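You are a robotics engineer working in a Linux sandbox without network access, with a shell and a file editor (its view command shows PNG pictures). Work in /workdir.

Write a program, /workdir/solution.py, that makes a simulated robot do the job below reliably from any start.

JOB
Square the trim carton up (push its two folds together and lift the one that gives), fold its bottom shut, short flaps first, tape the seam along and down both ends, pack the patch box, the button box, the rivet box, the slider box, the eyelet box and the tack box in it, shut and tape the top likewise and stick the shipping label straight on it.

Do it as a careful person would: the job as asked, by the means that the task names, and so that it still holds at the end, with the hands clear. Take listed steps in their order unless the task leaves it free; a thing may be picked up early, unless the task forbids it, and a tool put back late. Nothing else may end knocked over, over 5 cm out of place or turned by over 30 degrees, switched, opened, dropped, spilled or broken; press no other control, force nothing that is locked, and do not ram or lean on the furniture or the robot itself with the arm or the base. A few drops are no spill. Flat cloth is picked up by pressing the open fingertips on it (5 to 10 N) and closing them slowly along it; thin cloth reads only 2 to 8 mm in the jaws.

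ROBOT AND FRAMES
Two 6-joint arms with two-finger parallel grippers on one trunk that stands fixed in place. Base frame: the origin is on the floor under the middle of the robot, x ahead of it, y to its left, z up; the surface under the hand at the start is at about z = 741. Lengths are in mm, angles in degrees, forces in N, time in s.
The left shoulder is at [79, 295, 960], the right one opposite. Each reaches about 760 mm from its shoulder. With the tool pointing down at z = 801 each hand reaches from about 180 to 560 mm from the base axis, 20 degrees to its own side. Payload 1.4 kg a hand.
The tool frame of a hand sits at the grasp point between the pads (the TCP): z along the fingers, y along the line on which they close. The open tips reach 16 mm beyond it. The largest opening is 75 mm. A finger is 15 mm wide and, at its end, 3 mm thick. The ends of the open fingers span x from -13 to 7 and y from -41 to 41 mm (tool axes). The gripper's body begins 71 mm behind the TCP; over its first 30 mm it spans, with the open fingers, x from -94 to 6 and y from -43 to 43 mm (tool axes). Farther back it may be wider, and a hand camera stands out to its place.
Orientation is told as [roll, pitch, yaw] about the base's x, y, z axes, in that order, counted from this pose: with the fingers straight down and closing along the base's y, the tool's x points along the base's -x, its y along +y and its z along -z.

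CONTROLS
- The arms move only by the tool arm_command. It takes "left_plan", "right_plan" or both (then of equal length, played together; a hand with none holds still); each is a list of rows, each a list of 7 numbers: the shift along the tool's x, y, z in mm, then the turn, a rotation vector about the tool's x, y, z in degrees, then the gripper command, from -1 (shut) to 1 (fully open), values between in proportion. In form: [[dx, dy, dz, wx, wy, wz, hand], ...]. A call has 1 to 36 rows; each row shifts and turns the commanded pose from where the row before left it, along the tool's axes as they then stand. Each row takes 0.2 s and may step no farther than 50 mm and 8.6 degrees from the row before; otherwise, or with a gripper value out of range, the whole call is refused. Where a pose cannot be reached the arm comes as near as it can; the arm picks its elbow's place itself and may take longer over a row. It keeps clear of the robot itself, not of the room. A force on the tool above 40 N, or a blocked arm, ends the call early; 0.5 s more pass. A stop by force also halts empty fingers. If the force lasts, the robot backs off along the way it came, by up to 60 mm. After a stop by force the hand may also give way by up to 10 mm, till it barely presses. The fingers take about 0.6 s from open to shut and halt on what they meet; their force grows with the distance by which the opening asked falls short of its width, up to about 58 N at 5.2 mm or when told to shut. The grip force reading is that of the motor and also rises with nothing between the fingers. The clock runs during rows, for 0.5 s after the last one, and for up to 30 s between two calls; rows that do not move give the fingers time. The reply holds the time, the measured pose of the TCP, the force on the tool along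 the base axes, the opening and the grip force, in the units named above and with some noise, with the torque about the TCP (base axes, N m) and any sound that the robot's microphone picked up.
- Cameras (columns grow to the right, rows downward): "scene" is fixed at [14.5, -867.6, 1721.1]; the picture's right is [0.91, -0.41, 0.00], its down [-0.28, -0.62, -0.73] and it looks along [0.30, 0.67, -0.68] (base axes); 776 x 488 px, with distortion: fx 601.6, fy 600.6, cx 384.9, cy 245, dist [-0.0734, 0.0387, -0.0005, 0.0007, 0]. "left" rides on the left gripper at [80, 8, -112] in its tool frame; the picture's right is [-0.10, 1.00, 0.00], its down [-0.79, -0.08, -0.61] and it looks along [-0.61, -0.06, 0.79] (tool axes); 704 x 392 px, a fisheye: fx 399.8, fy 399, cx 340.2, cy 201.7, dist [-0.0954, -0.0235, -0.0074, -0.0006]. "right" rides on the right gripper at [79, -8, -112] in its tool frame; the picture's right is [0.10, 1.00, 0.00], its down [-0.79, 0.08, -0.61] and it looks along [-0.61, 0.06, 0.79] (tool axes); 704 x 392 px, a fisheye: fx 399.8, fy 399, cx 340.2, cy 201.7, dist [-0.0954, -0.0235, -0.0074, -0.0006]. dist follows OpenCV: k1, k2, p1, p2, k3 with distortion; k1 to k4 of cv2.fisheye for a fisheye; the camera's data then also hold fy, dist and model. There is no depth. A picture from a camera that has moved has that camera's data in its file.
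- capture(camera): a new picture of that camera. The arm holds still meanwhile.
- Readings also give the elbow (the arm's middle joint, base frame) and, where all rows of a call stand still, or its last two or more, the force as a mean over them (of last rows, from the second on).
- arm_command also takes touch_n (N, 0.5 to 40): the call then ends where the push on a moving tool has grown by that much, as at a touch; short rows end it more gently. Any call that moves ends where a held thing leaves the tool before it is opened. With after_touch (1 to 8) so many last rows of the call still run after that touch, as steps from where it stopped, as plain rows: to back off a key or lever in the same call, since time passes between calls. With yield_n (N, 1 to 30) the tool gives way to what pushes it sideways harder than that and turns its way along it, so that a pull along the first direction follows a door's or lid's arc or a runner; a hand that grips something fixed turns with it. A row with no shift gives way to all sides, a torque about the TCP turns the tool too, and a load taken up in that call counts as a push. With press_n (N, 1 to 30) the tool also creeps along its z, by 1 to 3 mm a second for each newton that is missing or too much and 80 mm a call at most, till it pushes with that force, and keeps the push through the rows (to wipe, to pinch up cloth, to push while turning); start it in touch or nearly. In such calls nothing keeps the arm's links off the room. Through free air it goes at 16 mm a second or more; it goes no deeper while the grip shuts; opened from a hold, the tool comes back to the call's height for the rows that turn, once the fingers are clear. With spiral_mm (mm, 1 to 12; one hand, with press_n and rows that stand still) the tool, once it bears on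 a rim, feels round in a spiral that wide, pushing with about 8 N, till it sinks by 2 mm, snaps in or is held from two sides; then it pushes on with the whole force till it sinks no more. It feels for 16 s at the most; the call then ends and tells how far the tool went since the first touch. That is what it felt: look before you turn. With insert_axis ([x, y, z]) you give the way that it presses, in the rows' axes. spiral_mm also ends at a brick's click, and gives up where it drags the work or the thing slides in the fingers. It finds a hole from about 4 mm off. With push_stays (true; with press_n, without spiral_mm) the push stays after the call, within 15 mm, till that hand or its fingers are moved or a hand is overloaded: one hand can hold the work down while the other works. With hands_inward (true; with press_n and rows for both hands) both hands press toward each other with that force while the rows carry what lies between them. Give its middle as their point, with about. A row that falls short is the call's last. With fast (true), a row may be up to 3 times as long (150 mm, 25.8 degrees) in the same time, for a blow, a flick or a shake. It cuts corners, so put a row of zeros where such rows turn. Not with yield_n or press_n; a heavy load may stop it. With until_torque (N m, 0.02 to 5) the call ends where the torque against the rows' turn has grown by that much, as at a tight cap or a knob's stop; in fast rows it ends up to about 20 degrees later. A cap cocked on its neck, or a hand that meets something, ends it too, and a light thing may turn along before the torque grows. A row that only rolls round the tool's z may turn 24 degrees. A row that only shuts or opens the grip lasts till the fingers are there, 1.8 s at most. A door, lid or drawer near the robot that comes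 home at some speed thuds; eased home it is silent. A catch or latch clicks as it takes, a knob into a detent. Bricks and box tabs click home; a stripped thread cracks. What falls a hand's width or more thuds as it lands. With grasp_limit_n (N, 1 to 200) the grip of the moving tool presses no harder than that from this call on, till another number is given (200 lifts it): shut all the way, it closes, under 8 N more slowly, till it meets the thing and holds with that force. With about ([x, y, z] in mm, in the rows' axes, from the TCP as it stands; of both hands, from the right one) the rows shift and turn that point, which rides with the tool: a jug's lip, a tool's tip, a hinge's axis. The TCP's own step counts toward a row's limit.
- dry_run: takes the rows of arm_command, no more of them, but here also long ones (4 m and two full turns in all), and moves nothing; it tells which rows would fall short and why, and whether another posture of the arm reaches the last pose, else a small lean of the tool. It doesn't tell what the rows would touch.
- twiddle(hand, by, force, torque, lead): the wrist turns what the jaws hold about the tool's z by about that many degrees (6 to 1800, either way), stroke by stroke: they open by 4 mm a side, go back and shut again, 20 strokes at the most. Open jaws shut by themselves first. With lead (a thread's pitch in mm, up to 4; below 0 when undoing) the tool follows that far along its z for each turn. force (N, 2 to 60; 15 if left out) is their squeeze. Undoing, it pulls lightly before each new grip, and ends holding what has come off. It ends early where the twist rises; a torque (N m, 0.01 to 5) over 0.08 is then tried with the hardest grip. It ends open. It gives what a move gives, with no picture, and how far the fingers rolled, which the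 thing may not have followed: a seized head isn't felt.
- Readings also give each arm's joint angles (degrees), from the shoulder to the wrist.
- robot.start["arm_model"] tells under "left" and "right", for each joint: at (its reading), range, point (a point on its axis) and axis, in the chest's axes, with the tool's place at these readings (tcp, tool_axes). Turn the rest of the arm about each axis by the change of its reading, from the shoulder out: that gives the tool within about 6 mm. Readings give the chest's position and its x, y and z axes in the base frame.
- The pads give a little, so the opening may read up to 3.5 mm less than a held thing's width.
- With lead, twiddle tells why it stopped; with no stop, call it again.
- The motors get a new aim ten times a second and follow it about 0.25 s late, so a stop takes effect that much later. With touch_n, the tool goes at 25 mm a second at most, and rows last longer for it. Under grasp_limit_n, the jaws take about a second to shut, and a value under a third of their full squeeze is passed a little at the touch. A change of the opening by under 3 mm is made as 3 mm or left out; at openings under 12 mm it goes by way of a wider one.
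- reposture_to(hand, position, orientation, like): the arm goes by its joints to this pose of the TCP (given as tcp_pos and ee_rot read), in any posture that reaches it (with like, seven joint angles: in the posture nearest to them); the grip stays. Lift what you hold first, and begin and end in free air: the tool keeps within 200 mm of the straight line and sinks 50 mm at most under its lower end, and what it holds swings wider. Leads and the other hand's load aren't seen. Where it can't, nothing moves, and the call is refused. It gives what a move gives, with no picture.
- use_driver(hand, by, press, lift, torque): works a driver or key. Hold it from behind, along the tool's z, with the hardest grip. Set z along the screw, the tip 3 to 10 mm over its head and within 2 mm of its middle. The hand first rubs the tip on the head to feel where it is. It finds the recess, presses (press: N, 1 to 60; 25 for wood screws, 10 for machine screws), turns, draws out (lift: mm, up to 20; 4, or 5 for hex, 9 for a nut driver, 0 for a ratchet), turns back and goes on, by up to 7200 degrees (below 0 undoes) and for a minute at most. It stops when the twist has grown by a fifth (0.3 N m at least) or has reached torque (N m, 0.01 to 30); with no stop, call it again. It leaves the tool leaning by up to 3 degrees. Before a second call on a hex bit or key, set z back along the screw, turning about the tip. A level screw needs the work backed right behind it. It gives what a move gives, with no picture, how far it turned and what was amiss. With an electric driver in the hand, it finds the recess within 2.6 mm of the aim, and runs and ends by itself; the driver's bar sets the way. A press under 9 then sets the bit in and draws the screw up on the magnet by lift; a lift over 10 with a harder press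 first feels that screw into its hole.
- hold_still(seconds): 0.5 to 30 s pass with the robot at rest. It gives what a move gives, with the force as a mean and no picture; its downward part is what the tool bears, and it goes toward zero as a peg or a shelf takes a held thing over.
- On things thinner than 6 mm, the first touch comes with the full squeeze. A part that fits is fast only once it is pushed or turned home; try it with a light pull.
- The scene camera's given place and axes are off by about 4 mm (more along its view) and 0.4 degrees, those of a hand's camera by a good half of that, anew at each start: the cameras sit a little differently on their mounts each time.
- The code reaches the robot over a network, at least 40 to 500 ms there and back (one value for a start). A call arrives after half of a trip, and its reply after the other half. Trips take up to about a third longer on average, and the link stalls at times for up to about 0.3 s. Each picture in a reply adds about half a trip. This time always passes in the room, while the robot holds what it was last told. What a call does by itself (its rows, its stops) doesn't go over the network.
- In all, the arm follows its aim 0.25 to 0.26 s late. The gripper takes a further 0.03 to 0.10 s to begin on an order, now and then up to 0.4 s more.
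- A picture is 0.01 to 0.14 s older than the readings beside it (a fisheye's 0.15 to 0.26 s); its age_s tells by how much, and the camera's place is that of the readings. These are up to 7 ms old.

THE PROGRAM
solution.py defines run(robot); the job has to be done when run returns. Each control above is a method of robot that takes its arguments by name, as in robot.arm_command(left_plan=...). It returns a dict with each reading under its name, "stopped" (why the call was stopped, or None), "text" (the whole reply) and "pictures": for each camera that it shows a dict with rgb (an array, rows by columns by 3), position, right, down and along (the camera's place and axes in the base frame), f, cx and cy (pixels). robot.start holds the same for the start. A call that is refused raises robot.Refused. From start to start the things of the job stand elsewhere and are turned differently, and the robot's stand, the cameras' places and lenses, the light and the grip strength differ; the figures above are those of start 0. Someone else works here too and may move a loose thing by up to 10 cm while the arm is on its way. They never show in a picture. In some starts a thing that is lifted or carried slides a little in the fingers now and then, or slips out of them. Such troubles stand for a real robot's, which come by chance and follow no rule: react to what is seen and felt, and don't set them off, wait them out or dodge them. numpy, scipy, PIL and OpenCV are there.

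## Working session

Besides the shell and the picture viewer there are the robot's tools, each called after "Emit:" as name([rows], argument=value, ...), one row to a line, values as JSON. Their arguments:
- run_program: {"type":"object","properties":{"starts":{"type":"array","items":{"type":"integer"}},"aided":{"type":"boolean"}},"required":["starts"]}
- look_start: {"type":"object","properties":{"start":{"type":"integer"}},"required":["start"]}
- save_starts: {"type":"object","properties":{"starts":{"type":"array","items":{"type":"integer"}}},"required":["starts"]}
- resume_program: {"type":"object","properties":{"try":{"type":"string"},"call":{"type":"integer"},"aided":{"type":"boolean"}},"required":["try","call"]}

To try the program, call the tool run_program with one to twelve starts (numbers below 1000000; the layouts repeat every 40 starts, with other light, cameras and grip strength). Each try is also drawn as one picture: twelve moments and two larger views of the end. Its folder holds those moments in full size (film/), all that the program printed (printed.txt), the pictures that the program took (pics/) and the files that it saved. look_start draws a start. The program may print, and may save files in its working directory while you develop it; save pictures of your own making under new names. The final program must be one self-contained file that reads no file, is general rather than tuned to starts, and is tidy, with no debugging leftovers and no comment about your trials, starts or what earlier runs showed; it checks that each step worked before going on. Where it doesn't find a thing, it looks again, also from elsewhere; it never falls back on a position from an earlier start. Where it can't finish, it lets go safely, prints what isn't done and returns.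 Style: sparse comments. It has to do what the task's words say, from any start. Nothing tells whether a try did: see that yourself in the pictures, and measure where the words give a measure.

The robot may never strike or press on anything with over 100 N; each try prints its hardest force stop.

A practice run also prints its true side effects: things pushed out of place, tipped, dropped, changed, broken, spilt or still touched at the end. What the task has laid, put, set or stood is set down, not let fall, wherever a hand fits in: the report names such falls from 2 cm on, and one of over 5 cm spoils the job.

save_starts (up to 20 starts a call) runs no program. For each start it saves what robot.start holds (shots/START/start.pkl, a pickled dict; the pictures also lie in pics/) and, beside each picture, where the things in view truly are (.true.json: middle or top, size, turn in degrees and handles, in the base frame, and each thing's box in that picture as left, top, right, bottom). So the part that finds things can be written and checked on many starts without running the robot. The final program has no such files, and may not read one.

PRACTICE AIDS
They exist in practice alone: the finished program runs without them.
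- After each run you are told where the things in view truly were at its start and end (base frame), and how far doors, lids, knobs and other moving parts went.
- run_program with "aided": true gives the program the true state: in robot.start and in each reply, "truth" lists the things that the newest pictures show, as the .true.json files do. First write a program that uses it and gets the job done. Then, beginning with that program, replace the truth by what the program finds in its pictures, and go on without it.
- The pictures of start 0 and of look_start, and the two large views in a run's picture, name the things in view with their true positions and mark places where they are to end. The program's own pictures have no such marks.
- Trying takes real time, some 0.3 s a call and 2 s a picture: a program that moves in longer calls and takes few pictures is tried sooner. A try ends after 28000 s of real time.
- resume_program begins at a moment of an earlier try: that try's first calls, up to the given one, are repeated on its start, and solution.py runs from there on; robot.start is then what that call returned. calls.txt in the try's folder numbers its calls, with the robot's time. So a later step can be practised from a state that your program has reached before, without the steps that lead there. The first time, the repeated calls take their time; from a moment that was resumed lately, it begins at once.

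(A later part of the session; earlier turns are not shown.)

```bash
cd /workdir && python3 - <<'E'
s=open('src/e_grips.py').read()
s=s.replace("LEAN = 35","LEAN = 38")
s=s.replace('''    def on_top(self, s, h=8):
        return self.finger(-150 if s == "left" else 70, h, -18 * SIGN[s])
''','''    def on_top(self, s, near, pitch, h=8):
        (p, *rest), point = self.finger(-190 if s == "left" else 90, h, -20 * SIGN[s], pitch)
        return (p - self.far * near, *rest), point
''')
open('src/e_grips.py','w').write(s)

s=open('src/f_job.py').read()
s=s.replace('''        goal = max((carton.rested((x, y), lying(yaw)) for x in (400, 385, 370) for y in range(-140, -19, 10) for yaw in (0, 5, -5)),
                   key=lambda c: min(self.squaring_room(c), 22) - abs(c.yaw) / 2 - abs(c.centre[0] - 400) / 10 - abs(c.centre[1] + 100) / 30)
''','''        places = [(x, y) for x in range(400, 309, -15) for y in range(-140, -49, 15) if self.table.holds(V((x - 70, y)))]
        goal = max((carton.rested(place, lying(yaw)) for place in places for yaw in (0, 5, -5)),
                   key=lambda c: min(self.squaring_room(c), 22) - abs(c.yaw) / 2 - abs(c.centre[0] - 400) / 20 - abs(c.centre[1] + 100) / 30)
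''')
s=s.replace('''        lag = {s: np.zeros(3) for s in SIDES}

        def pressing(at, force, h=8):
            aims = {s: Squaring(at).on_top(s, h) for s in SIDES}
''','''        lag = {s: np.zeros(3) for s in SIDES}
        with arms.supposing(SHUT, "carton", "table"):
            how = {s: max(itertools.product((0, 35), (0, -12, -24)), key=lambda how, s=s: how[1] / 20 + min(
                15, arms.ease(s, [Squaring(at).on_top(s, *how, h)[0] for at in (carton, goal) for h in (0, 55)]))) for s in SIDES}

        def pressing(at, force, h=8):
            aims = {s: Squaring(at).on_top(s, *how[s], h) for s in SIDES}
''')
s=s.replace('''        self.centre_flat_carton()
        arms, carton''','''        arms, carton''')
s=s.replace('''        self.bring(self.place(435, 0), lying(0))
        self.tip_over(self.place(400, 10))
''','''        self.bring((425, 0), lying(0))
        self.tip_over((382, 0))
''')
s=s.replace('''            self.carry(self.clamp(1, self.place(420, -30), upright(42))[1])
        self.bring(self.place(435, 0), upright(0))
        self.tip_over(self.place(420, 15))
        self.tip_over(self.place(392, 30))
''','''            self.carry(self.clamp(1, (420, -25), upright(40))[1])
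        self.bring((435, 0), upright(0))
        self.tip_over((415, 0))
        self.tip_over((380, 15))
''')
s=s.replace("self.slide(self.place(400, 10), 0)","self.slide(V(390, 10), 0)").replace("self.slide(self.place(405, -55), 50)","self.slide(V(405, self.aside - 55), 50)")
s=s.replace('''    def place(self, x, y):
        """A spot of the work area, which follows the table sideways."""
        return V(x, y + self.aside)

''','')
s=s.replace("self.aside = float(np.clip(0.35 * (self.label[0][1] + 410), -40, 45))","self.aside = float(np.clip(0.35 * (self.label[0][1] + 400), -10, 45))")
open('src/f_job.py','w').write(s)

s=open('src/g_tape.py').read()
i,j=s.index('    def ready_gun('),s.index('    def return_gun(')
s=s[:i]+'''    def regrip_spot(self):
        spots = itertools.product(range(270, 391, 20), range(-680, -419, 20), range(15, 76, 10))
        for x, y, yaw in sorted(spots, key=lambda spot: abs(spot[0] - 330) + abs(spot[1] + 530 - self.aside) / 2 + abs(spot[2] - 45)):
            gun = V(x, y, GUN_HEIGHT) + rz(yaw) @ EX * 35, rz(yaw)
            corners = footprint(gun_blocks(*gun))
            if not self.table.holds(corners) or corners[:, 1].max() > self.aside - 280:
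                continue
            with self.arms.supposing(opening(60), "gun", "table"):
                if (min(distance(corners, self.arms.room["feeder"]), distance(footprint(self.arms.room["feeder"]), gun_blocks(*gun))) > 22
                        and min(self.arms.ease("right", approach(gun_grip(gun, flip), 90, 80)) for flip in (1, -1)) > 8):
                    return gun
        raise Failed("there is no room to regrip the tape gun")

    def ready_gun(self):
        """Lays the gun down turned, so that it can be taken in the grip for taping."""
        spot = self.regrip_spot()
        note("regrip at %s %.0f" % (spot[0], heading(spot[1][:, 0])))
        self.take_gun(1)
        self.gun_home = self.gun
        self.put_gun(spot)

'''+s[j:]
open('src/g_tape.py','w').write(s)

s=open('src/h_boxes.py').read()
i,j=s.index('    def shift_box('),s.index('    def set_down(')
s=s[:i]+'''    def plan_shift(self, name, keep_free):
        """The hand, grip and goal that move a box to a free spot, best to one from which it can be packed; or None."""
        arms, box = self.arms, self.boxes[name]
        self.mind_boxes(name)
        others = np.array([b[0][:2] for b in arms.room["boxes"]] + [(0, 0)])
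        grips = [(axis, flip, lean, twist) for twist in (0, 15, -15, 30, -30) for lean in (0, 15, 25, 35, 42, 50)
                 for axis in (1, 0) for flip in (1, -1) if axis or not twist or BOXES[name][0] < 60]
        grips.sort(key=lambda how: 2 * (how[0] == 0 and BOXES[name][0] > 60) + (how[2] > 45))
        grid = [V(x, y) for x in range(270, 641, 20) for y in range(100, 561, 20)]
        grid = [p for p in grid if self.table.holds(p + V((1, 1), (1, -1), (-1, 1), (-1, -1)) * 38) and norm(p - box[0][:2]) > 30
                and distance([V(*p, TABLE + 15)], arms.room["carton"] + arms.room["leaflet"]) > 50]

        def merit(spot):
            return min(np.linalg.norm(others - spot, axis=1).min(), 100) - abs(norm(spot - V(60, 300)) - 370) / 6 - abs(spot[1] - 380) / 20

        for s in SIDES:
            spots = sorted((p for p in grid if (not keep_free(p) if s == "left" else norm(p - V(60, -300)) < 660)), key=merit)[:-40:-2]
            for how in grips:
                if arms.ease(s, approach(box_grip(box, *how)), 5) < 6:
                    continue
                for spot in spots:
                    goals = [box_at(name, *spot, yaw) for yaw in range(0, 360, 15)]
                    rooms = [arms.ease(s, approach(box_grip(goal, *how[:3]), 70), 7) for goal in goals]
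                    ranked = [(min(room, max(self.packing_grip(goal)[0], 7.5)), k) for k, (room, goal) in enumerate(zip(rooms, goals)) if room > 8]
                    if ranked:
                        note("shift %s %s %s from %s to %s room %.0f" % (name, s, how, box[0][:2], spot, max(ranked)[0]))
                        return s, how, goals[max(ranked)[1]]
        return None

    def shift_one(self, names, keep_free):
        """Moves the first of these boxes that can be moved; tells whether there was one."""
        for name in names:
            with self.arms.supposing(OPEN):
                plan = self.plan_shift(name, keep_free)
            if plan:
                self.set_down(plan[0], name, self.pick(plan[0], name, plan[1]), plan[2])
                return True
        return False

    def neighbours(self, names):
        return [other for other, box in self.boxes.items() if other not in names
                and min(norm(box[0] - self.boxes[name][0]) for name in names) < 150]

'''+s[j:]
i,j=s.index('    def in_the_way('),s.index('        held = self.pick("left"')
s=s[:i]+'''    def clear_work_area(self, must=True):
        for _ in range(14):
            names = sorted((name for name, box in self.boxes.items() if in_work_area(box[0])), key=lambda name: self.boxes[name][0][0])
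            if not names or not self.shift_one(names + self.neighbours(names) * must, in_work_area):
                break
        self.mind_boxes()
        if must and names:
            raise Failed("the %s stays in the way" % names[0])

    def make_room(self):
        self.clear_work_area(must=False)
        self.centre_flat_carton()
        self.clear_work_area()

    def pack(self, name):
        arms, carton = self.arms, self.carton
        for _ in range(4):
            self.mind_boxes(name)
            with arms.supposing(OPEN):
                room, how = self.packing_grip(self.boxes[name])
            if room > 6 or not self.shift_one([name] + self.neighbours([name]), lambda spot: spot[1] < 250):
                break
        if room <= 6:
            raise Failed("the %s cannot be reached" % name)
'''+s[j:]
s=s.replace('''self.pick("left", name, self.packing_grip(self.boxes[name])[1])''','''self.pick("left", name, how)''')
s=s.replace("self.slide(self.place(392, 35), -15)","self.slide(V(392, 35), -15)")
open('src/h_boxes.py','w').write(s)
s=open('src/f_job.py').read()
s=s.replace('''

class Job:''','''

def in_work_area(spot):
    return spot[1] < (295 if spot[0] < 470 else 250 if spot[0] < 600 else 190)


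class Job:''')
open('src/f_job.py','w').write(s)
s=open('src/z_run.py').read().replace("job.clear_work_area","job.make_room"); open('src/z_run.py','w').write(s)
s=open('tmp/env.py').read().replace("(job.label[0][1]+410),-40,45","(job.label[0][1]+400),-10,45"); open('tmp/env.py','w').write(s)
E
cat > t1.py <<'E'
def run(robot):
    play(mkjob(robot), 0)
E
time ./allmock.sh "$(seq 0 19)"; ./report.sh "$(seq 0 19)" 3 "load-carton|cam-carton5=[3-9]( l:arm-carton7=[0-9])?$"
```

```text
-- 0: mock ok, 911 s (cpu 17)  sh5 [400.  -95.  746.8] 0 room 22 [50 49][6 6][27 30][27 28][14 14][10 11]
-- 1: mock ok, 891 s (cpu 17)  sh4 [370.  -95.  746.8] 0 room 23 [49 49][6 6][27 30][27 28][14 14][10 11]
! #211 arm/load=17
! #212 arm/load=17
! #213 arm/load=17
-- 2: mock ok, 859 s (cpu 16)  sh3 [355.  -95.  746.8] 0 room 23 [48 48][6 6][27 30][27 28][14 14][10 11]
-- 3: mock ok, 920 s (cpu 17)  sh6 [ 370.  -110.   746.8] 0 room 23 [49 48][6 6][27 30][27 28][14 14][10 11]
! #102 l:body-boxes3=6
! #284 l:cam-table0=7
! #285 l:cam-table0=7
-- 4: mock ok, 952 s (cpu 18)  sh7 [ 370.  -110.   746.8] 0 room 23 [49 48][6 6][27 30][27 28][14 14][10 11]
! #128 l:body-boxes2=8
! #314 l:finger-boxes3=5
! #332 l:load-boxes2=8
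-- 5: mock ok, 852 s (cpu 16)  sh3 [385.  -95.  746.8] 0 room 23 [49 49][6 6][27 30][27 28][14 14][10 11]
! #1 l:joint=5
-- 6: mock ok, 903 s (cpu 17)  sh5 [ 370.  -110.   746.8] 0 room 23 [49 48][6 6][27 30][27 28][14 14][10 11]
! #74 l:load-leaflet0=7
! #113 l:body-boxes4=0
-- 7: mock ok, 921 s (cpu 17)  sh6 [385.  -95.  746.8] 0 room 23 [50 49][6 6][27 30][27 28][14 14][10 11]
-- 8: Failed: the hands cannot carry the carton from where it is tip_over>bring> sh5 [ 310.  -110.   746.8] 0 room 23 [41 41][-0  6]
! #35 r:finger-fixed0=5
! #85 l:finger-leaflet0=7
-- 9: mock ok, 911 s (cpu 16)  sh5 [ 370.  -110.   746.8] 0 room 23 [49 48][6 6][27 30][27 28][14 14][10 12]
! #127 l:body-boxes4=6
-- 10: mock ok, 869 s (cpu 16)  sh3 [385.  -95.  746.8] 0 room 23 [49 49][6 6][27 30][27 28][14 14][10 11]
-- 11: mock ok, 862 s (cpu 17)  sh3 [ 310.  -110.   746.8] 0 room 23 [41 41][6 6][21 30][27 28][14 14][10 11]
! #192 r:load-leaflet2=3
! #193 r:load-leaflet2=7
! #421 r:load-leaflet2=1 r:load-leaflet1=-22
-- 12: mock ok, 956 s (cpu 18)  sh7 [370.  -95.  746.8] 0 room 23 [49 49][6 6][27 30][27 28][14 14][10 11]
! #35 l:finger-boxes1=4
! #85 r:finger-boxes0=6
! #110 l:finger-leaflet0=6
-- 13: mock ok, 903 s (cpu 17)  sh5 [370.  -95.  746.8] 0 room 23 [49 49][6 6][27 30][27 28][14 14][10 11]
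! #90 l:body-boxes4=0
-- 14: mock ok, 911 s (cpu 17)  sh5 [ 310.  -110.   746.8] 0 room 23 [41 41][6 6][27 30][27 28][14 14][10 11]
! #61 l:finger-leaflet0=4
! #84 l:cam-fixed0=5
! #85 l:cam-fixed0=3
-- 15: mock ok, 910 s (cpu 17)  sh6 [ 355.  -110.   746.8] 0 room 24 [48 48][6 6][27 30][27 28][14 14][10 11]
! #35 l:cam-fixed0=5
! #36 l:cam-fixed0=5
! #37 l:cam-fixed0=5
-- 16: mock ok, 915 s (cpu 17)  sh5 [340.  -95.  746.8] 0 room 22 [47 47][6 6][27 30][27 28][14 14][10 11]
! #115 l:body-boxes4=8
-- 17: mock ok, 901 s (cpu 16)  sh5 [400.  -95.  746.8] 0 room 22 [50 49][6 6][27 30][27 27][14 14][10 12]
! #72 l:finger-leaflet0=8
-- 18: mock ok, 860 s (cpu 16)  sh3 [ 325.  -110.   746.8] 0 room 24 [45 45][6 6][27 29][27 28][14 14][10 11]
! #339 l:finger-leaflet0=7
! #340 l:finger-leaflet0=7
-- 19: mock ok, 877 s (cpu 17)  sh4 [355.  -95.  746.8] 0 room 23 [48 48][6 6][27 30][27 28][14 14][10 11]
! #115 l:body-boxes1=2 l:body-boxes5=6
! #283 l:body-carton5=3
! #284 l:body-carton5=3
real	2m52.654s
user	5m29.394s
sys	0m1.283s
```

```bash
cd /workdir && ls && wc -l src/*.py devlib.py mk.py && cat src/a_math.py
```

```text
allmock.sh
base.py
bot0.py
c1.py
c2.py
c3.py
c4.py
c5.py
c6.py
c7.py
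c8.py
c9.py
crop.py
dev.py
dev2.py
devlib.py
geo.py
h1.py
h2.py
k10.py
k11.py
k12.py
k13.py
k14.py
k15.py
k16.py
k17.py
k18.py
k19.py
k20.py
k21.py
k22.py
k23.py
k24.py
k25.py
k26.py
k27.py
k28.py
k29.py
k9.py
last.sh
lastpic.sh
mk.py
mont.py
old
pics
r1.py
report.sh
runs
shots
solution.py
src
start0
t1.py
t2.py
tmp
vw.py
  201 src/a_math.py
  307 src/b_arms.py
   93 src/b_shapes.py
   69 src/c_calib.py
  128 src/e_grips.py
  239 src/f_job.py
  106 src/g_tape.py
  133 src/h_boxes.py
    9 src/z_run.py
  173 devlib.py
   86 mk.py
 1544 total
import itertools
import math
from contextlib import contextmanager

import cv2
import numpy as np
from scipy.optimize import least_squares
from scipy.spatial.distance import cdist
from scipy.spatial.transform import Rotation as Rot

R_DOWN = np.diag([-1.0, 1.0, -1.0])
EX, EY, EZ = np.eye(3)
SIDES = ("left", "right")
OTHER = {"left": "right", "right": "left"}
SIGN = {"left": 1, "right": -1}
TABLE = 741.0
OPEN, SHUT = 1.0, -1.0


class Failed(Exception):
    pass


def cos(deg):
    return math.cos(math.radians(deg))


def sin(deg):
    return math.sin(math.radians(deg))


def norm(v):
    return float(np.linalg.norm(v))


def V(*a):
    return np.array(a, float)


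def unit(v):
    v = np.asarray(v, float)
    return v / np.linalg.norm(v)


def turn(axis, deg):
    return Rot.from_rotvec(unit(axis) * math.radians(deg)).as_matrix()


def rz(deg):
    return turn(EZ, deg)


def rpy(r, p, y):
    return Rot.from_euler("xyz", [r, p, y], degrees=True).as_matrix() @ R_DOWN


def to_rpy(R):
    return Rot.from_matrix(R @ R_DOWN.T).as_euler("xyz", degrees=True)


def rotvec(R):
    return np.degrees(Rot.from_matrix(R).as_rotvec())


def from_rotvec(w):
    return Rot.from_rotvec(np.radians(w)).as_matrix()


def axes(z, x):
    """Tool orientation with fingers along z and the camera side toward x."""
    z = unit(z)
    x = unit(np.asarray(x, float) - z * np.dot(x, z))
    return np.column_stack([x, np.cross(z, x), z])


def wrap(a, period=360.0):
    return (a + period / 2) % period - period / 2


class Kin:
    """Forward and inverse kinematics of one arm, base frame."""
    J = [0, 1, 3, 4, 5, 6]

    def __init__(self, model, chest):
        self.at = np.array(model["at"])[self.J]
        self.lim = np.array(model["range"])[self.J]
        self.pt = np.array(model["point"])[self.J] + chest
        self.ax = np.array([unit(model["axis"][j]) for j in self.J])
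        self.tcp = np.array(model["tcp"]) + chest
        self.R0 = Rot.from_matrix(np.array(model["tool_axes"]).T).as_matrix()
        self.K = [np.array([[0, -a[2], a[1]], [a[2], 0, -a[0]], [-a[1], a[0], 0]]) for a in self.ax]
        self.base = np.zeros(3)
        self.sign = np.sign(self.pt[0, 1])

    def chain(self, q):
        R, t = np.eye(3), self.base
        pts, axs = [], []
        for i in range(6):
            pts.append(R @ self.pt[i] + t)
            axs.append(R @ self.ax[i])
            a = math.radians(q[i] - self.at[i])
            Ri = np.eye(3) + math.sin(a) * self.K[i] + (1 - math.cos(a)) * self.K[i] @ self.K[i]
            t = t + R @ (self.pt[i] - Ri @ self.pt[i])
            R = R @ Ri
        return R @ self.tcp + t, R @ self.R0, np.array(pts), np.array(axs)

    def jac(self, q):
        p, R, pts, axs = self.chain(q)
        return p, R, np.vstack([np.cross(axs, p - pts).T, axs.T])

    def rough(self, p, R):
        """The elbow-up joint angles in closed form, whatever the joints' limits; None if the pose is too far."""
        x, y, z = p + R @ V(-43.7, 0, -166.5) - self.base - V(*self.pt[0, :2], self.pt[1, 2])
        forward, sideways = V(x, y, 0) / math.hypot(x, y), V(-y, x, 0) / math.hypot(x, y)
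        pitch = math.atan2(R[:, 2] @ forward, R[2, 2]) % (2 * math.pi)
        x, z = math.hypot(x, y) - 20 - 73.9 * math.sin(pitch), z - 73.9 * math.cos(pitch)
        bend = (x * x + z * z - 264.05 ** 2 - 252.2 ** 2) / (2 * 264.05 * 252.2)
        if abs(bend) > 0.999:
            return None
        bend = math.acos(bend)
        shoulder = math.atan2(x, z) - math.atan2(252.2 * math.sin(bend), 264.05 + 252.2 * math.cos(bend))
        axis = EZ * math.sin(pitch) - forward * math.cos(pitch)
        q = np.degrees([-self.sign * math.atan2(forward[1], forward[0]), shoulder, bend, pitch - shoulder - bend,
                        math.acos(np.clip(-self.sign * R[:, 2] @ sideways, -1, 1)), self.sign * math.atan2(-R[:, 1] @ axis, -R[:, 0] @ axis)])
        return wrap(q + V(0, 0, 13.74, -13.74, 0, 0))

    def ik(self, p, R, q, n=40):
        q = np.array(q, float)
        W = V(1, 1, 1, 200, 200, 200)
        for _ in range(n):
            pc, Rc, J = self.jac(q)
            e = np.r_[p - pc, Rot.from_matrix(R @ Rc.T).as_rotvec()] * W
            if np.abs(e).max() < 0.05:
                break
            J = J * W[:, None]
            dq = np.degrees(np.linalg.solve(J.T @ J + 50 * np.eye(6), J.T @ e))
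            q = np.clip(q + dq * min(1, 25 / np.abs(dq).max()), self.lim[:, 0], self.lim[:, 1])
        return q, float(np.linalg.norm(e))

    def sag(self, q):
        """How far the links and gears give under their own weight, in degrees a joint."""
        p, R, pts, axs = self.chain(q)
        masses = ((1.3, (pts[1] + pts[2]) / 2), (1.0, (pts[2] + pts[3]) / 2), (0.45, (pts[3] + pts[4]) / 2), (0.35, pts[5]),
                  (0.7, p + R @ V(-35, 0, -90)))
        torque = np.zeros(6)
        for j, (mass, at) in enumerate(masses, 2):
            arm = at - pts[:j]
            torque[:j] += (axs[:j, 1] * arm[:, 0] - axs[:j, 0] * arm[:, 1]) * mass * 0.00981
        return V(0, 0.07, 0, 0.34, 0.55, 0) * torque + V(0, -0.08, 0.13, 0.13, 0.1, 0) * np.tanh(torque / 0.05)

    def margin(self, q):
        return float(np.minimum(q - self.lim[:, 0], self.lim[:, 1] - q).min())


class Cam:
    """One picture with its camera model; R's columns are right, down, along."""

    def __init__(self, pic):
        self.rgb = np.asarray(pic["rgb"])
        self.p = np.array(pic["position"], float)
        self.R = Rot.from_matrix(np.column_stack([pic["right"], pic["down"], pic["along"]])).as_matrix()
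        self.f = V(pic["f"], pic.get("fy", pic["f"]))
        self.c = V(pic["cx"], pic["cy"])
        self.k = np.array(pic["dist"], float)
        self.fish = pic["model"] == "fisheye"
        self.h, self.w = self.rgb.shape[:2]

    def local(self, X):
        k = self.k
        if self.fish:
            r = np.hypot(X[..., 0], X[..., 1]) + 1e-9
            t = np.arctan2(r, X[..., 2])
            t2 = np.minimum(t, 1.25) ** 2
            d = t * (1 + t2 * (k[0] + t2 * (k[1] + t2 * (k[2] + t2 * k[3]))))
            return X[..., :2] * (d / r)[..., None] * self.f + self.c
        z = np.maximum(X[..., 2], 1.0)
        x, y = X[..., 0] / z, X[..., 1] / z
        r2 = np.minimum(x * x + y * y, 1.5)
        s = 1 + r2 * (k[0] + r2 * (k[1] + r2 * k[4]))
        u = x * s + 2 * k[2] * x * y + k[3] * (r2 + 2 * x * x)
        v = y * s + k[2] * (r2 + 2 * y * y) + 2 * k[3] * x * y
        return np.stack([u, v], -1) * self.f + self.c

    def project(self, P):
        return self.local((np.asarray(P, float) - self.p) @ self.R)

    def rays(self, uv):
        uv = np.asarray(uv, float)
        K = np.array([[self.f[0], 0, self.c[0]], [0, self.f[1], self.c[1]], [0, 0, 1]])
        fn = cv2.fisheye.undistortPoints if self.fish else cv2.undistortPoints
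        xy = fn(uv.reshape(-1, 1, 2), K, self.k).reshape(uv.shape)
        d = np.concatenate([xy, np.ones(xy.shape[:-1] + (1,))], -1) @ self.R.T
        return d / np.linalg.norm(d, axis=-1, keepdims=True)

    def hit(self, uv, z):
        d = self.rays(uv)
        return self.p + d * ((z - self.p[2]) / d[..., 2])[..., None]

    def sample(self, P, img=None):
        uv = self.project(P).astype(np.float32)
        return cv2.remap(self.rgb if img is None else img, uv[..., 0], uv[..., 1], cv2.INTER_LINEAR)
```

```bash
cd /workdir && cat src/b_arms.py
```

```text
# ---------------------------------------------------------------- arms

STIFFNESS = V(80, 80, 80, 10, 10, 10) * 1000
FRICTION = V(0.6, 1.0, 1.0, 0.25, 0.15, 0.15) * 1000
SLACK = V(0.25, 0.62, 0.2, 0.2, 0.25, 0.25)
PLAY = V(-0.45, -0.05, -0.03, -0.06, -0.03, -0.14)
PARK = V(-60, 10, 85, 60, 90, 0)
TIP = V(-3, 0, 16)


def block(centre, half, R=np.eye(3)):
    return np.asarray(centre, float), R, np.asarray(half, float)


def back(pose, by, *grip):
    return (pose[0] - pose[1][:, 2] * by, pose[1], *grip)


def raised(pose, by):
    return (pose[0] + EZ * by, *pose[1:])


def opening(width):
    return min(OPEN, width / 37.5 - 1)


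def hand_spheres(width):
    """Rows of x, y, z and radius that cover the hand, in its tool frame."""
    S = []
    for z in (13, -3, -20, -38, -57):
        thick = 1.5 + (16 - z) * 0.155
        for x in np.linspace(6 - thick * 1.3, -10 - (16 - z) * 0.93, 2 + (16 - z) // 22):
            S += [(x, s * (width / 2 + thick), z, thick) for s in (1, -1)]
    S += [(x, y, -86, 16) for x in np.linspace(-80, -8, 4) for y in (-29, 0, 29)]
    S += [(-44, 0, z, 42) for z in (-130, -165)]
    S += [(25, 0, -110, 12), (50, 0, -115, 12), (87, 0, -121, 34)]
    return np.array(S, float)


class Arms:
    """Moves the arms in true coordinates; a pose is (position, rotation[, grip])."""

    def __init__(self, robot):
        self.robot = robot
        self.last = robot.start
        chest = np.array(robot.start["chest position"])
        self.nominal, self.kin = ({s: Kin(robot.start["arm_model"][s], chest) for s in SIDES} for _ in range(2))
        self.sent = {s: self.reading(s) for s in SIDES}
        self.grip = {s: opening(self.width(s)) for s in SIDES}
        self.slack = {s: np.zeros(6) for s in SIDES}
        self.load = {s: np.zeros((0, 4)) for s in SIDES}
        self.weight = {s: (0.0, np.zeros(3)) for s in SIDES}
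        self.room = {"table": [block((700, 0, TABLE - 100), (560, 1500, 100))],
                     "fixed": [block((42, 0, 765), (123, 430, 100)), block((960, 0, 1000), (100, 900, 300)), block((-48, 0, 1200), (45, 45, 400))]}
        self.correct({s: np.zeros(15) for s in SIDES})

    @contextmanager
    def supposing(self, grip, *without):
        """For planning: the fingers stand at grip, and some things don't count as obstacles."""
        room, grips = self.room, self.grip
        self.room, self.grip = {name: group for name, group in room.items() if name not in without}, dict.fromkeys(SIDES, grip)
        try:
            yield
        finally:
            self.room, self.grip = room, grips

    def correct(self, errors):
        self.error = errors
        for s, e in errors.items():
            self.kin[s].base, self.kin[s].lim = e[6:9], self.nominal[s].lim + e[:6, None] + V(2, -2)
        self.cmd = {s: self.kin[s].chain(self.aim(s))[:2] for s in SIDES}

    def reading(self, s):
        return np.array(self.last[s + "_tcp_pos"], float), rpy(*self.last[s + "_ee_rot"])

    def width(self, s):
        return self.last[s + "_grip_width"]

    def motors(self, s, pose):
        return self.nominal[s].ik(*pose, np.array(self.last[s + "_joint angles"])[Kin.J])[0]

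    def droop(self, s, q):
        """How far the motors give under what the hand carries."""
        weight, point = self.weight[s]
        return np.degrees(-weight * self.lever(s, q, point)[2] / STIFFNESS) if weight else 0.0

    def true(self, s, motors):
        q = motors + self.error[s][:6]
        return q + self.kin[s].sag(q)

    def aim(self, s):
        q = self.true(s, self.motors(s, self.sent[s]))
        return q + self.droop(s, q)

    def q(self, s):
        motors = self.motors(s, self.reading(s))
        return self.true(s, motors) + PLAY * (self.motors(s, self.sent[s]) - motors)

    def pose(self, s):
        return self.kin[s].chain(self.q(s))[:2]

    def point(self, s, point):
        p, R = self.pose(s)
        return p + R @ point

    def solve(self, s, p, R):
        """Joint angles for a pose, or None."""
        q = self.kin[s].rough(p, R)
        if q is None or self.kin[s].margin(q) < -0.5:
            return None
        q, miss = self.kin[s].ik(p, R, q)
        return q if miss < 0.5 else None

    def ease(self, s, poses, floor=-99):
        """The least room, in the joints and around the arm, along a row of poses; gives up at floor."""
        qs = [self.kin[s].rough(*pose[:2]) for pose in poses]
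        least = min(-99 if q is None else min(self.kin[s].margin(q), q[2] - 22) for q in qs)
        for q in qs:
            if least > floor:
                least = min(least, 2 * self.clearance({OTHER[s]: PARK, s: q}, [s]))
        return least

    def easiest(self, s, options):
        """Of (choice, poses) pairs, the room and the choice of the one with most room."""
        best = -99, None
        for choice, poses in options:
            room = self.ease(s, poses, best[0])
            if room > best[0]:
                best = room, choice
        return best

    def lever(self, s, q, point):
        _, R, J = self.kin[s].jac(q)
        return J[:3] + np.cross(J[3:].T, R @ point).T

    def force(self, s, point):
        """The force that the hand exerts at a point of the tool, from how far the joints lag."""
        q = self.true(s, self.motors(s, self.reading(s)))
        torque = STIFFNESS * np.radians(self.aim(s) - q)
        return np.linalg.lstsq(self.lever(s, q, point).T / FRICTION[:, None], torque / FRICTION, rcond=None)[0]

    def bend(self, s, pose, force, point):
        """The command that brings the soft arm to a pose while it exerts a force there."""
        q = self.solve(s, pose[0], pose[1])
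        if q is None:
            raise Failed("a pose is out of reach")
        kin = self.kin[s]
        q = np.clip(q + np.degrees(self.lever(s, q, point).T @ force / STIFFNESS), kin.lim[:, 0] + 1, kin.lim[:, 1] - 1)
        return (*kin.chain(q)[:2], *pose[2:])

    def play(self, paths, **options):
        """Sends one row for each pose; returns why it was stopped, if it was."""
        orders = {s: [] for s in paths}
        for s, path in paths.items():
            q = self.aim(s)
            for p, R, _ in path:
                before, (q, miss) = q, self.kin[s].ik(p, R, q)
                if miss > 1.5:
                    raise Failed("a pose is out of reach")
                self.slack[s] = np.clip(self.slack[s] + q - before, -SLACK, SLACK)
                orders[s].append(self.nominal[s].chain(q - self.error[s][:6] - self.kin[s].sag(q) - self.droop(s, q))[:2])
        for first in range(0, max(map(len, paths.values())), 36):
            plans = {s + "_plan": [] for s in paths}
            for s, path in paths.items():
                for (p, R), (*pose, grip) in zip(orders[s][first:first + 36], path[first:first + 36]):
                    p0, R0 = self.sent[s]
                    row = np.r_[R0.T @ (p - p0), rotvec(R0.T @ R)]
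                    row *= min(1, 49.5 / (norm(row[:3]) + 1e-9), 8.5 / (norm(row[3:]) + 1e-9)) * (norm(row) > 0.2)
                    plans[s + "_plan"].append([*row.tolist(), float(np.clip(grip, SHUT, OPEN))])
                    self.sent[s] = p0 + R0 @ row[:3], R0 @ from_rotvec(row[3:])
                    self.cmd[s], self.grip[s] = tuple(pose), grip
            self.last = self.robot.arm_command(**plans, **options)
            if self.last["stopped"]:
                self.sent.update({s: self.reading(s) for s in paths})
                self.correct(self.error)
                return self.last["stopped"]
        return None

    def go(self, step=30, rows=1, **options):
        """Straight lines through the poses given under left and right, in step with each other."""
        ways = {s: options.pop(s) for s in SIDES if s in options}
        ways = {s: w if isinstance(w, list) else [w] for s, w in ways.items()}
        at = {s: (*self.cmd[s], self.grip[s]) for s in ways}
        paths = {s: [] for s in ways}
        for k in range(max(map(len, ways.values()))):
            to = {s: (*w[min(k, len(w) - 1)], at[s][2])[:3] for s, w in ways.items()}
            spin = {s: rotvec(at[s][1].T @ to[s][1]) for s in ways}
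            n = max([rows] + [math.ceil(max(norm(to[s][0] - at[s][0]) / step, norm(spin[s]) / min(8, step / 2))) for s in ways])
            for s in ways:
                paths[s] += [(at[s][0] + (to[s][0] - at[s][0]) * i / n, at[s][1] @ from_rotvec(spin[s] * i / n), to[s][2])
                             for i in range(1, n + 1)]
            at = to
        return self.play(paths, **options)

    def reach(self, s, pose, tries=1, step=15, tolerance=1.5):
        """Goes straight to a pose, making up for each joint's lag and friction; returns by how much it was missed."""
        goal = self.solve(s, pose[0], pose[1])
        if goal is None:
            raise Failed("a pose is out of reach")
        for _ in range(tries):
            way = goal - self.q(s)
            lead = (SLACK * np.clip(way / 0.3, -1, 1) - self.slack[s]) * (way * self.slack[s] < 0.5 * SLACK * np.abs(way)) * (np.abs(way) > 0.12)
            order = goal + np.clip(self.aim(s) - self.q(s) + 0.8 * lead, -3, 3)
            self.go(step=step, rows=2, **{s: (*self.kin[s].chain(order)[:2], *pose[2:])})
            miss = self.pose(s)[0] - pose[0]
            if norm(miss) < tolerance:
                break
        return miss

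    def jaws(self, s, grip, **options):
        self.go(rows=3, **{s: (*self.cmd[s], grip)}, **options)
        return self.width(s)

    def spheres(self, s, q):
        p, R, joints, axs = self.kin[s].chain(q)
        hand = np.vstack([hand_spheres(37.5 * (self.grip[s] + 1)), self.load[s]])
        links = np.vstack([joints[4] + axs[4] * 22, (joints[3] + joints[4]) / 2, np.linspace(joints[3], joints[2], 7),
                           np.linspace(joints[2], joints[1], 5)[1:], [joints[0] + EZ * z for z in (-10, -70)]])
        return np.vstack([hand[:, :3] @ R.T + p, links]), np.r_[hand[:, 3], np.full(len(links), 38)]

    def clearance(self, qs, moving):
        boxes = [b for group in self.room.values() for b in group]
        centre, turned, half = (np.array(a) for a in zip(*boxes))
        body = {s: self.spheres(s, q) for s, q in qs.items()}
        (P, r), (Q, t) = body["left"], body["right"]
        least = (cdist(P, Q) - r[:, None] - t).min() - 10
        for s in moving:
            P, r = body[s]
            outside = np.abs(np.einsum("bpi,bij->bpj", P[:-2] - centre[:, None], turned)) - half[:, None]
            least = min(least, (np.linalg.norm(np.maximum(outside, 0), axis=2) - r[:-2]).min(),
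                        (cdist(P[:-13], P[-6:]) - r[:-13, None] - r[-6:]).min())
        return least

    def route(self, goals, margin, tries):
        """A smooth curve in joint space that keeps clear of the room and the other arm."""
        now = {s: self.aim(s) for s in SIDES}
        ends = [self.clearance(now, goals), self.clearance({**now, **goals}, goals)]
        if ends[1] < 0:
            return None
        rng = np.random.default_rng(0)
        for attempt in range(tries):
            spread = V(22, 14, 22, 35, 35, 30) * min(1.5, attempt / 30)
            knots = {s: np.array([now[s], *np.clip([now[s] + (q - now[s]) * f + rng.normal(size=6) * spread for f in (1 / 3, 2 / 3)],
                                                  self.kin[s].lim[:, 0] + 4, self.kin[s].lim[:, 1] - 4), q]) for s, q in goals.items()}

            def curve(t, knots=knots):
                return {s: V((1 - t) ** 3, 3 * t * (1 - t) ** 2, 3 * t * t * (1 - t), t ** 3) @ k for s, k in knots.items()}

            if all(self.clearance({**now, **curve(t)}, goals) >= min(margin, ends[0] - 3 + 100 * t, ends[1] - 3 + 100 * (1 - t))
                   for t in (np.arange(1, 37) * 17 % 37) / 37):
                return curve
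        return None

    def travel(self, speed=1.0, margin=28, grip=None, still=0, **targets):
        """Moves through free air to poses or joint angles; a new grip is taken on the way."""
        goals = {s: t if isinstance(t, np.ndarray) else self.solve(s, t[0], t[1]) for s, t in targets.items()}
        if any(q is None for q in goals.values()):
            raise Failed("a pose is out of reach")
        grips = {s: self.grip[s] if grip is None else grip for s in goals}
        self.grip.update({s: max(self.grip[s], g) for s, g in grips.items()})
        curve = self.route(goals, margin, 150 if len(goals) > 1 else 500)
        if curve is None and len(goals) > 1:
            for s, q in goals.items():
                self.travel(speed, margin, grips[s], still, **{s: q})
            return
        curve = curve or self.route(goals, margin / 2, 500)
        if curve is None:
            raise Failed("no free way for the arm")
        fine = np.linspace(0, 1, 41)
        poses = [[self.kin[s].chain(q)[:2] for s, q in curve(t).items()] for t in fine]
        length = np.cumsum([0] + [1e-6 + max(max(norm(b[0] - a[0]) / 44, norm(rotvec(a[1].T @ b[1])) / 7.5) for a, b in zip(*pair))
                                  for pair in zip(poses, poses[1:])])
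        pace = np.ones(math.ceil(length[-1] / speed) + 1)
        pace[[0, -1]] = 0.5
        times = np.r_[np.interp(np.cumsum(pace) / pace.sum() * length[-1], length, fine), np.ones(still)]
        if self.play({s: [(*self.kin[s].chain(curve(t)[s])[:2], grips[s]) for t in times] for s in goals}):
            raise Failed("an arm was stopped on its way")
        # The summed-up rows drift from the robot's own aim; free air shows by how much.
        for s in goals:
            if not self.weight[s][0]:
                summed = self.motors(s, self.sent[s])
                self.sent[s] = self.nominal[s].chain(summed + 0.2 * (self.motors(s, self.reading(s)) + self.slack[s] - summed))[:2]
        self.correct(self.error)

    def picture(self, camera):
        reply = self.robot.capture(camera=camera)
        self.last = {**self.last, **reply}
        cam = Cam(reply["pictures"][camera])
        if camera in SIDES:
            p, R = self.reading(camera)
            cam.side, cam.joints = camera, self.q(camera) - self.error[camera][:6]
            cam.mount = R.T @ (cam.p - p), R.T @ cam.R
            cam.p, cam.R = camera_pose(self.nominal[camera], cam, self.error[camera])
        cam.robot = np.vstack([np.column_stack(self.spheres(s, self.q(s))) for s in SIDES if s != camera])
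        return cam

    def gaze(self, s, eye, at, spin=0):
        """Joint angles that put a hand camera at eye, with the point at above the fingertips in its picture."""
        R = turn(at - eye, spin) @ axes(at - eye, EZ * (at - eye)[2]) @ turn(EY, 22)
        return self.solve(s, eye - R @ V(80, 8 * SIGN[s], -112), R)


def camera_pose(kin, cam, error):
    p, R = kin.chain(cam.joints + error[:6])[:2]
    return p + error[6:9] + R @ (cam.mount[0] + error[9:12]), R @ from_rotvec(error[12:]) @ cam.mount[1]
```

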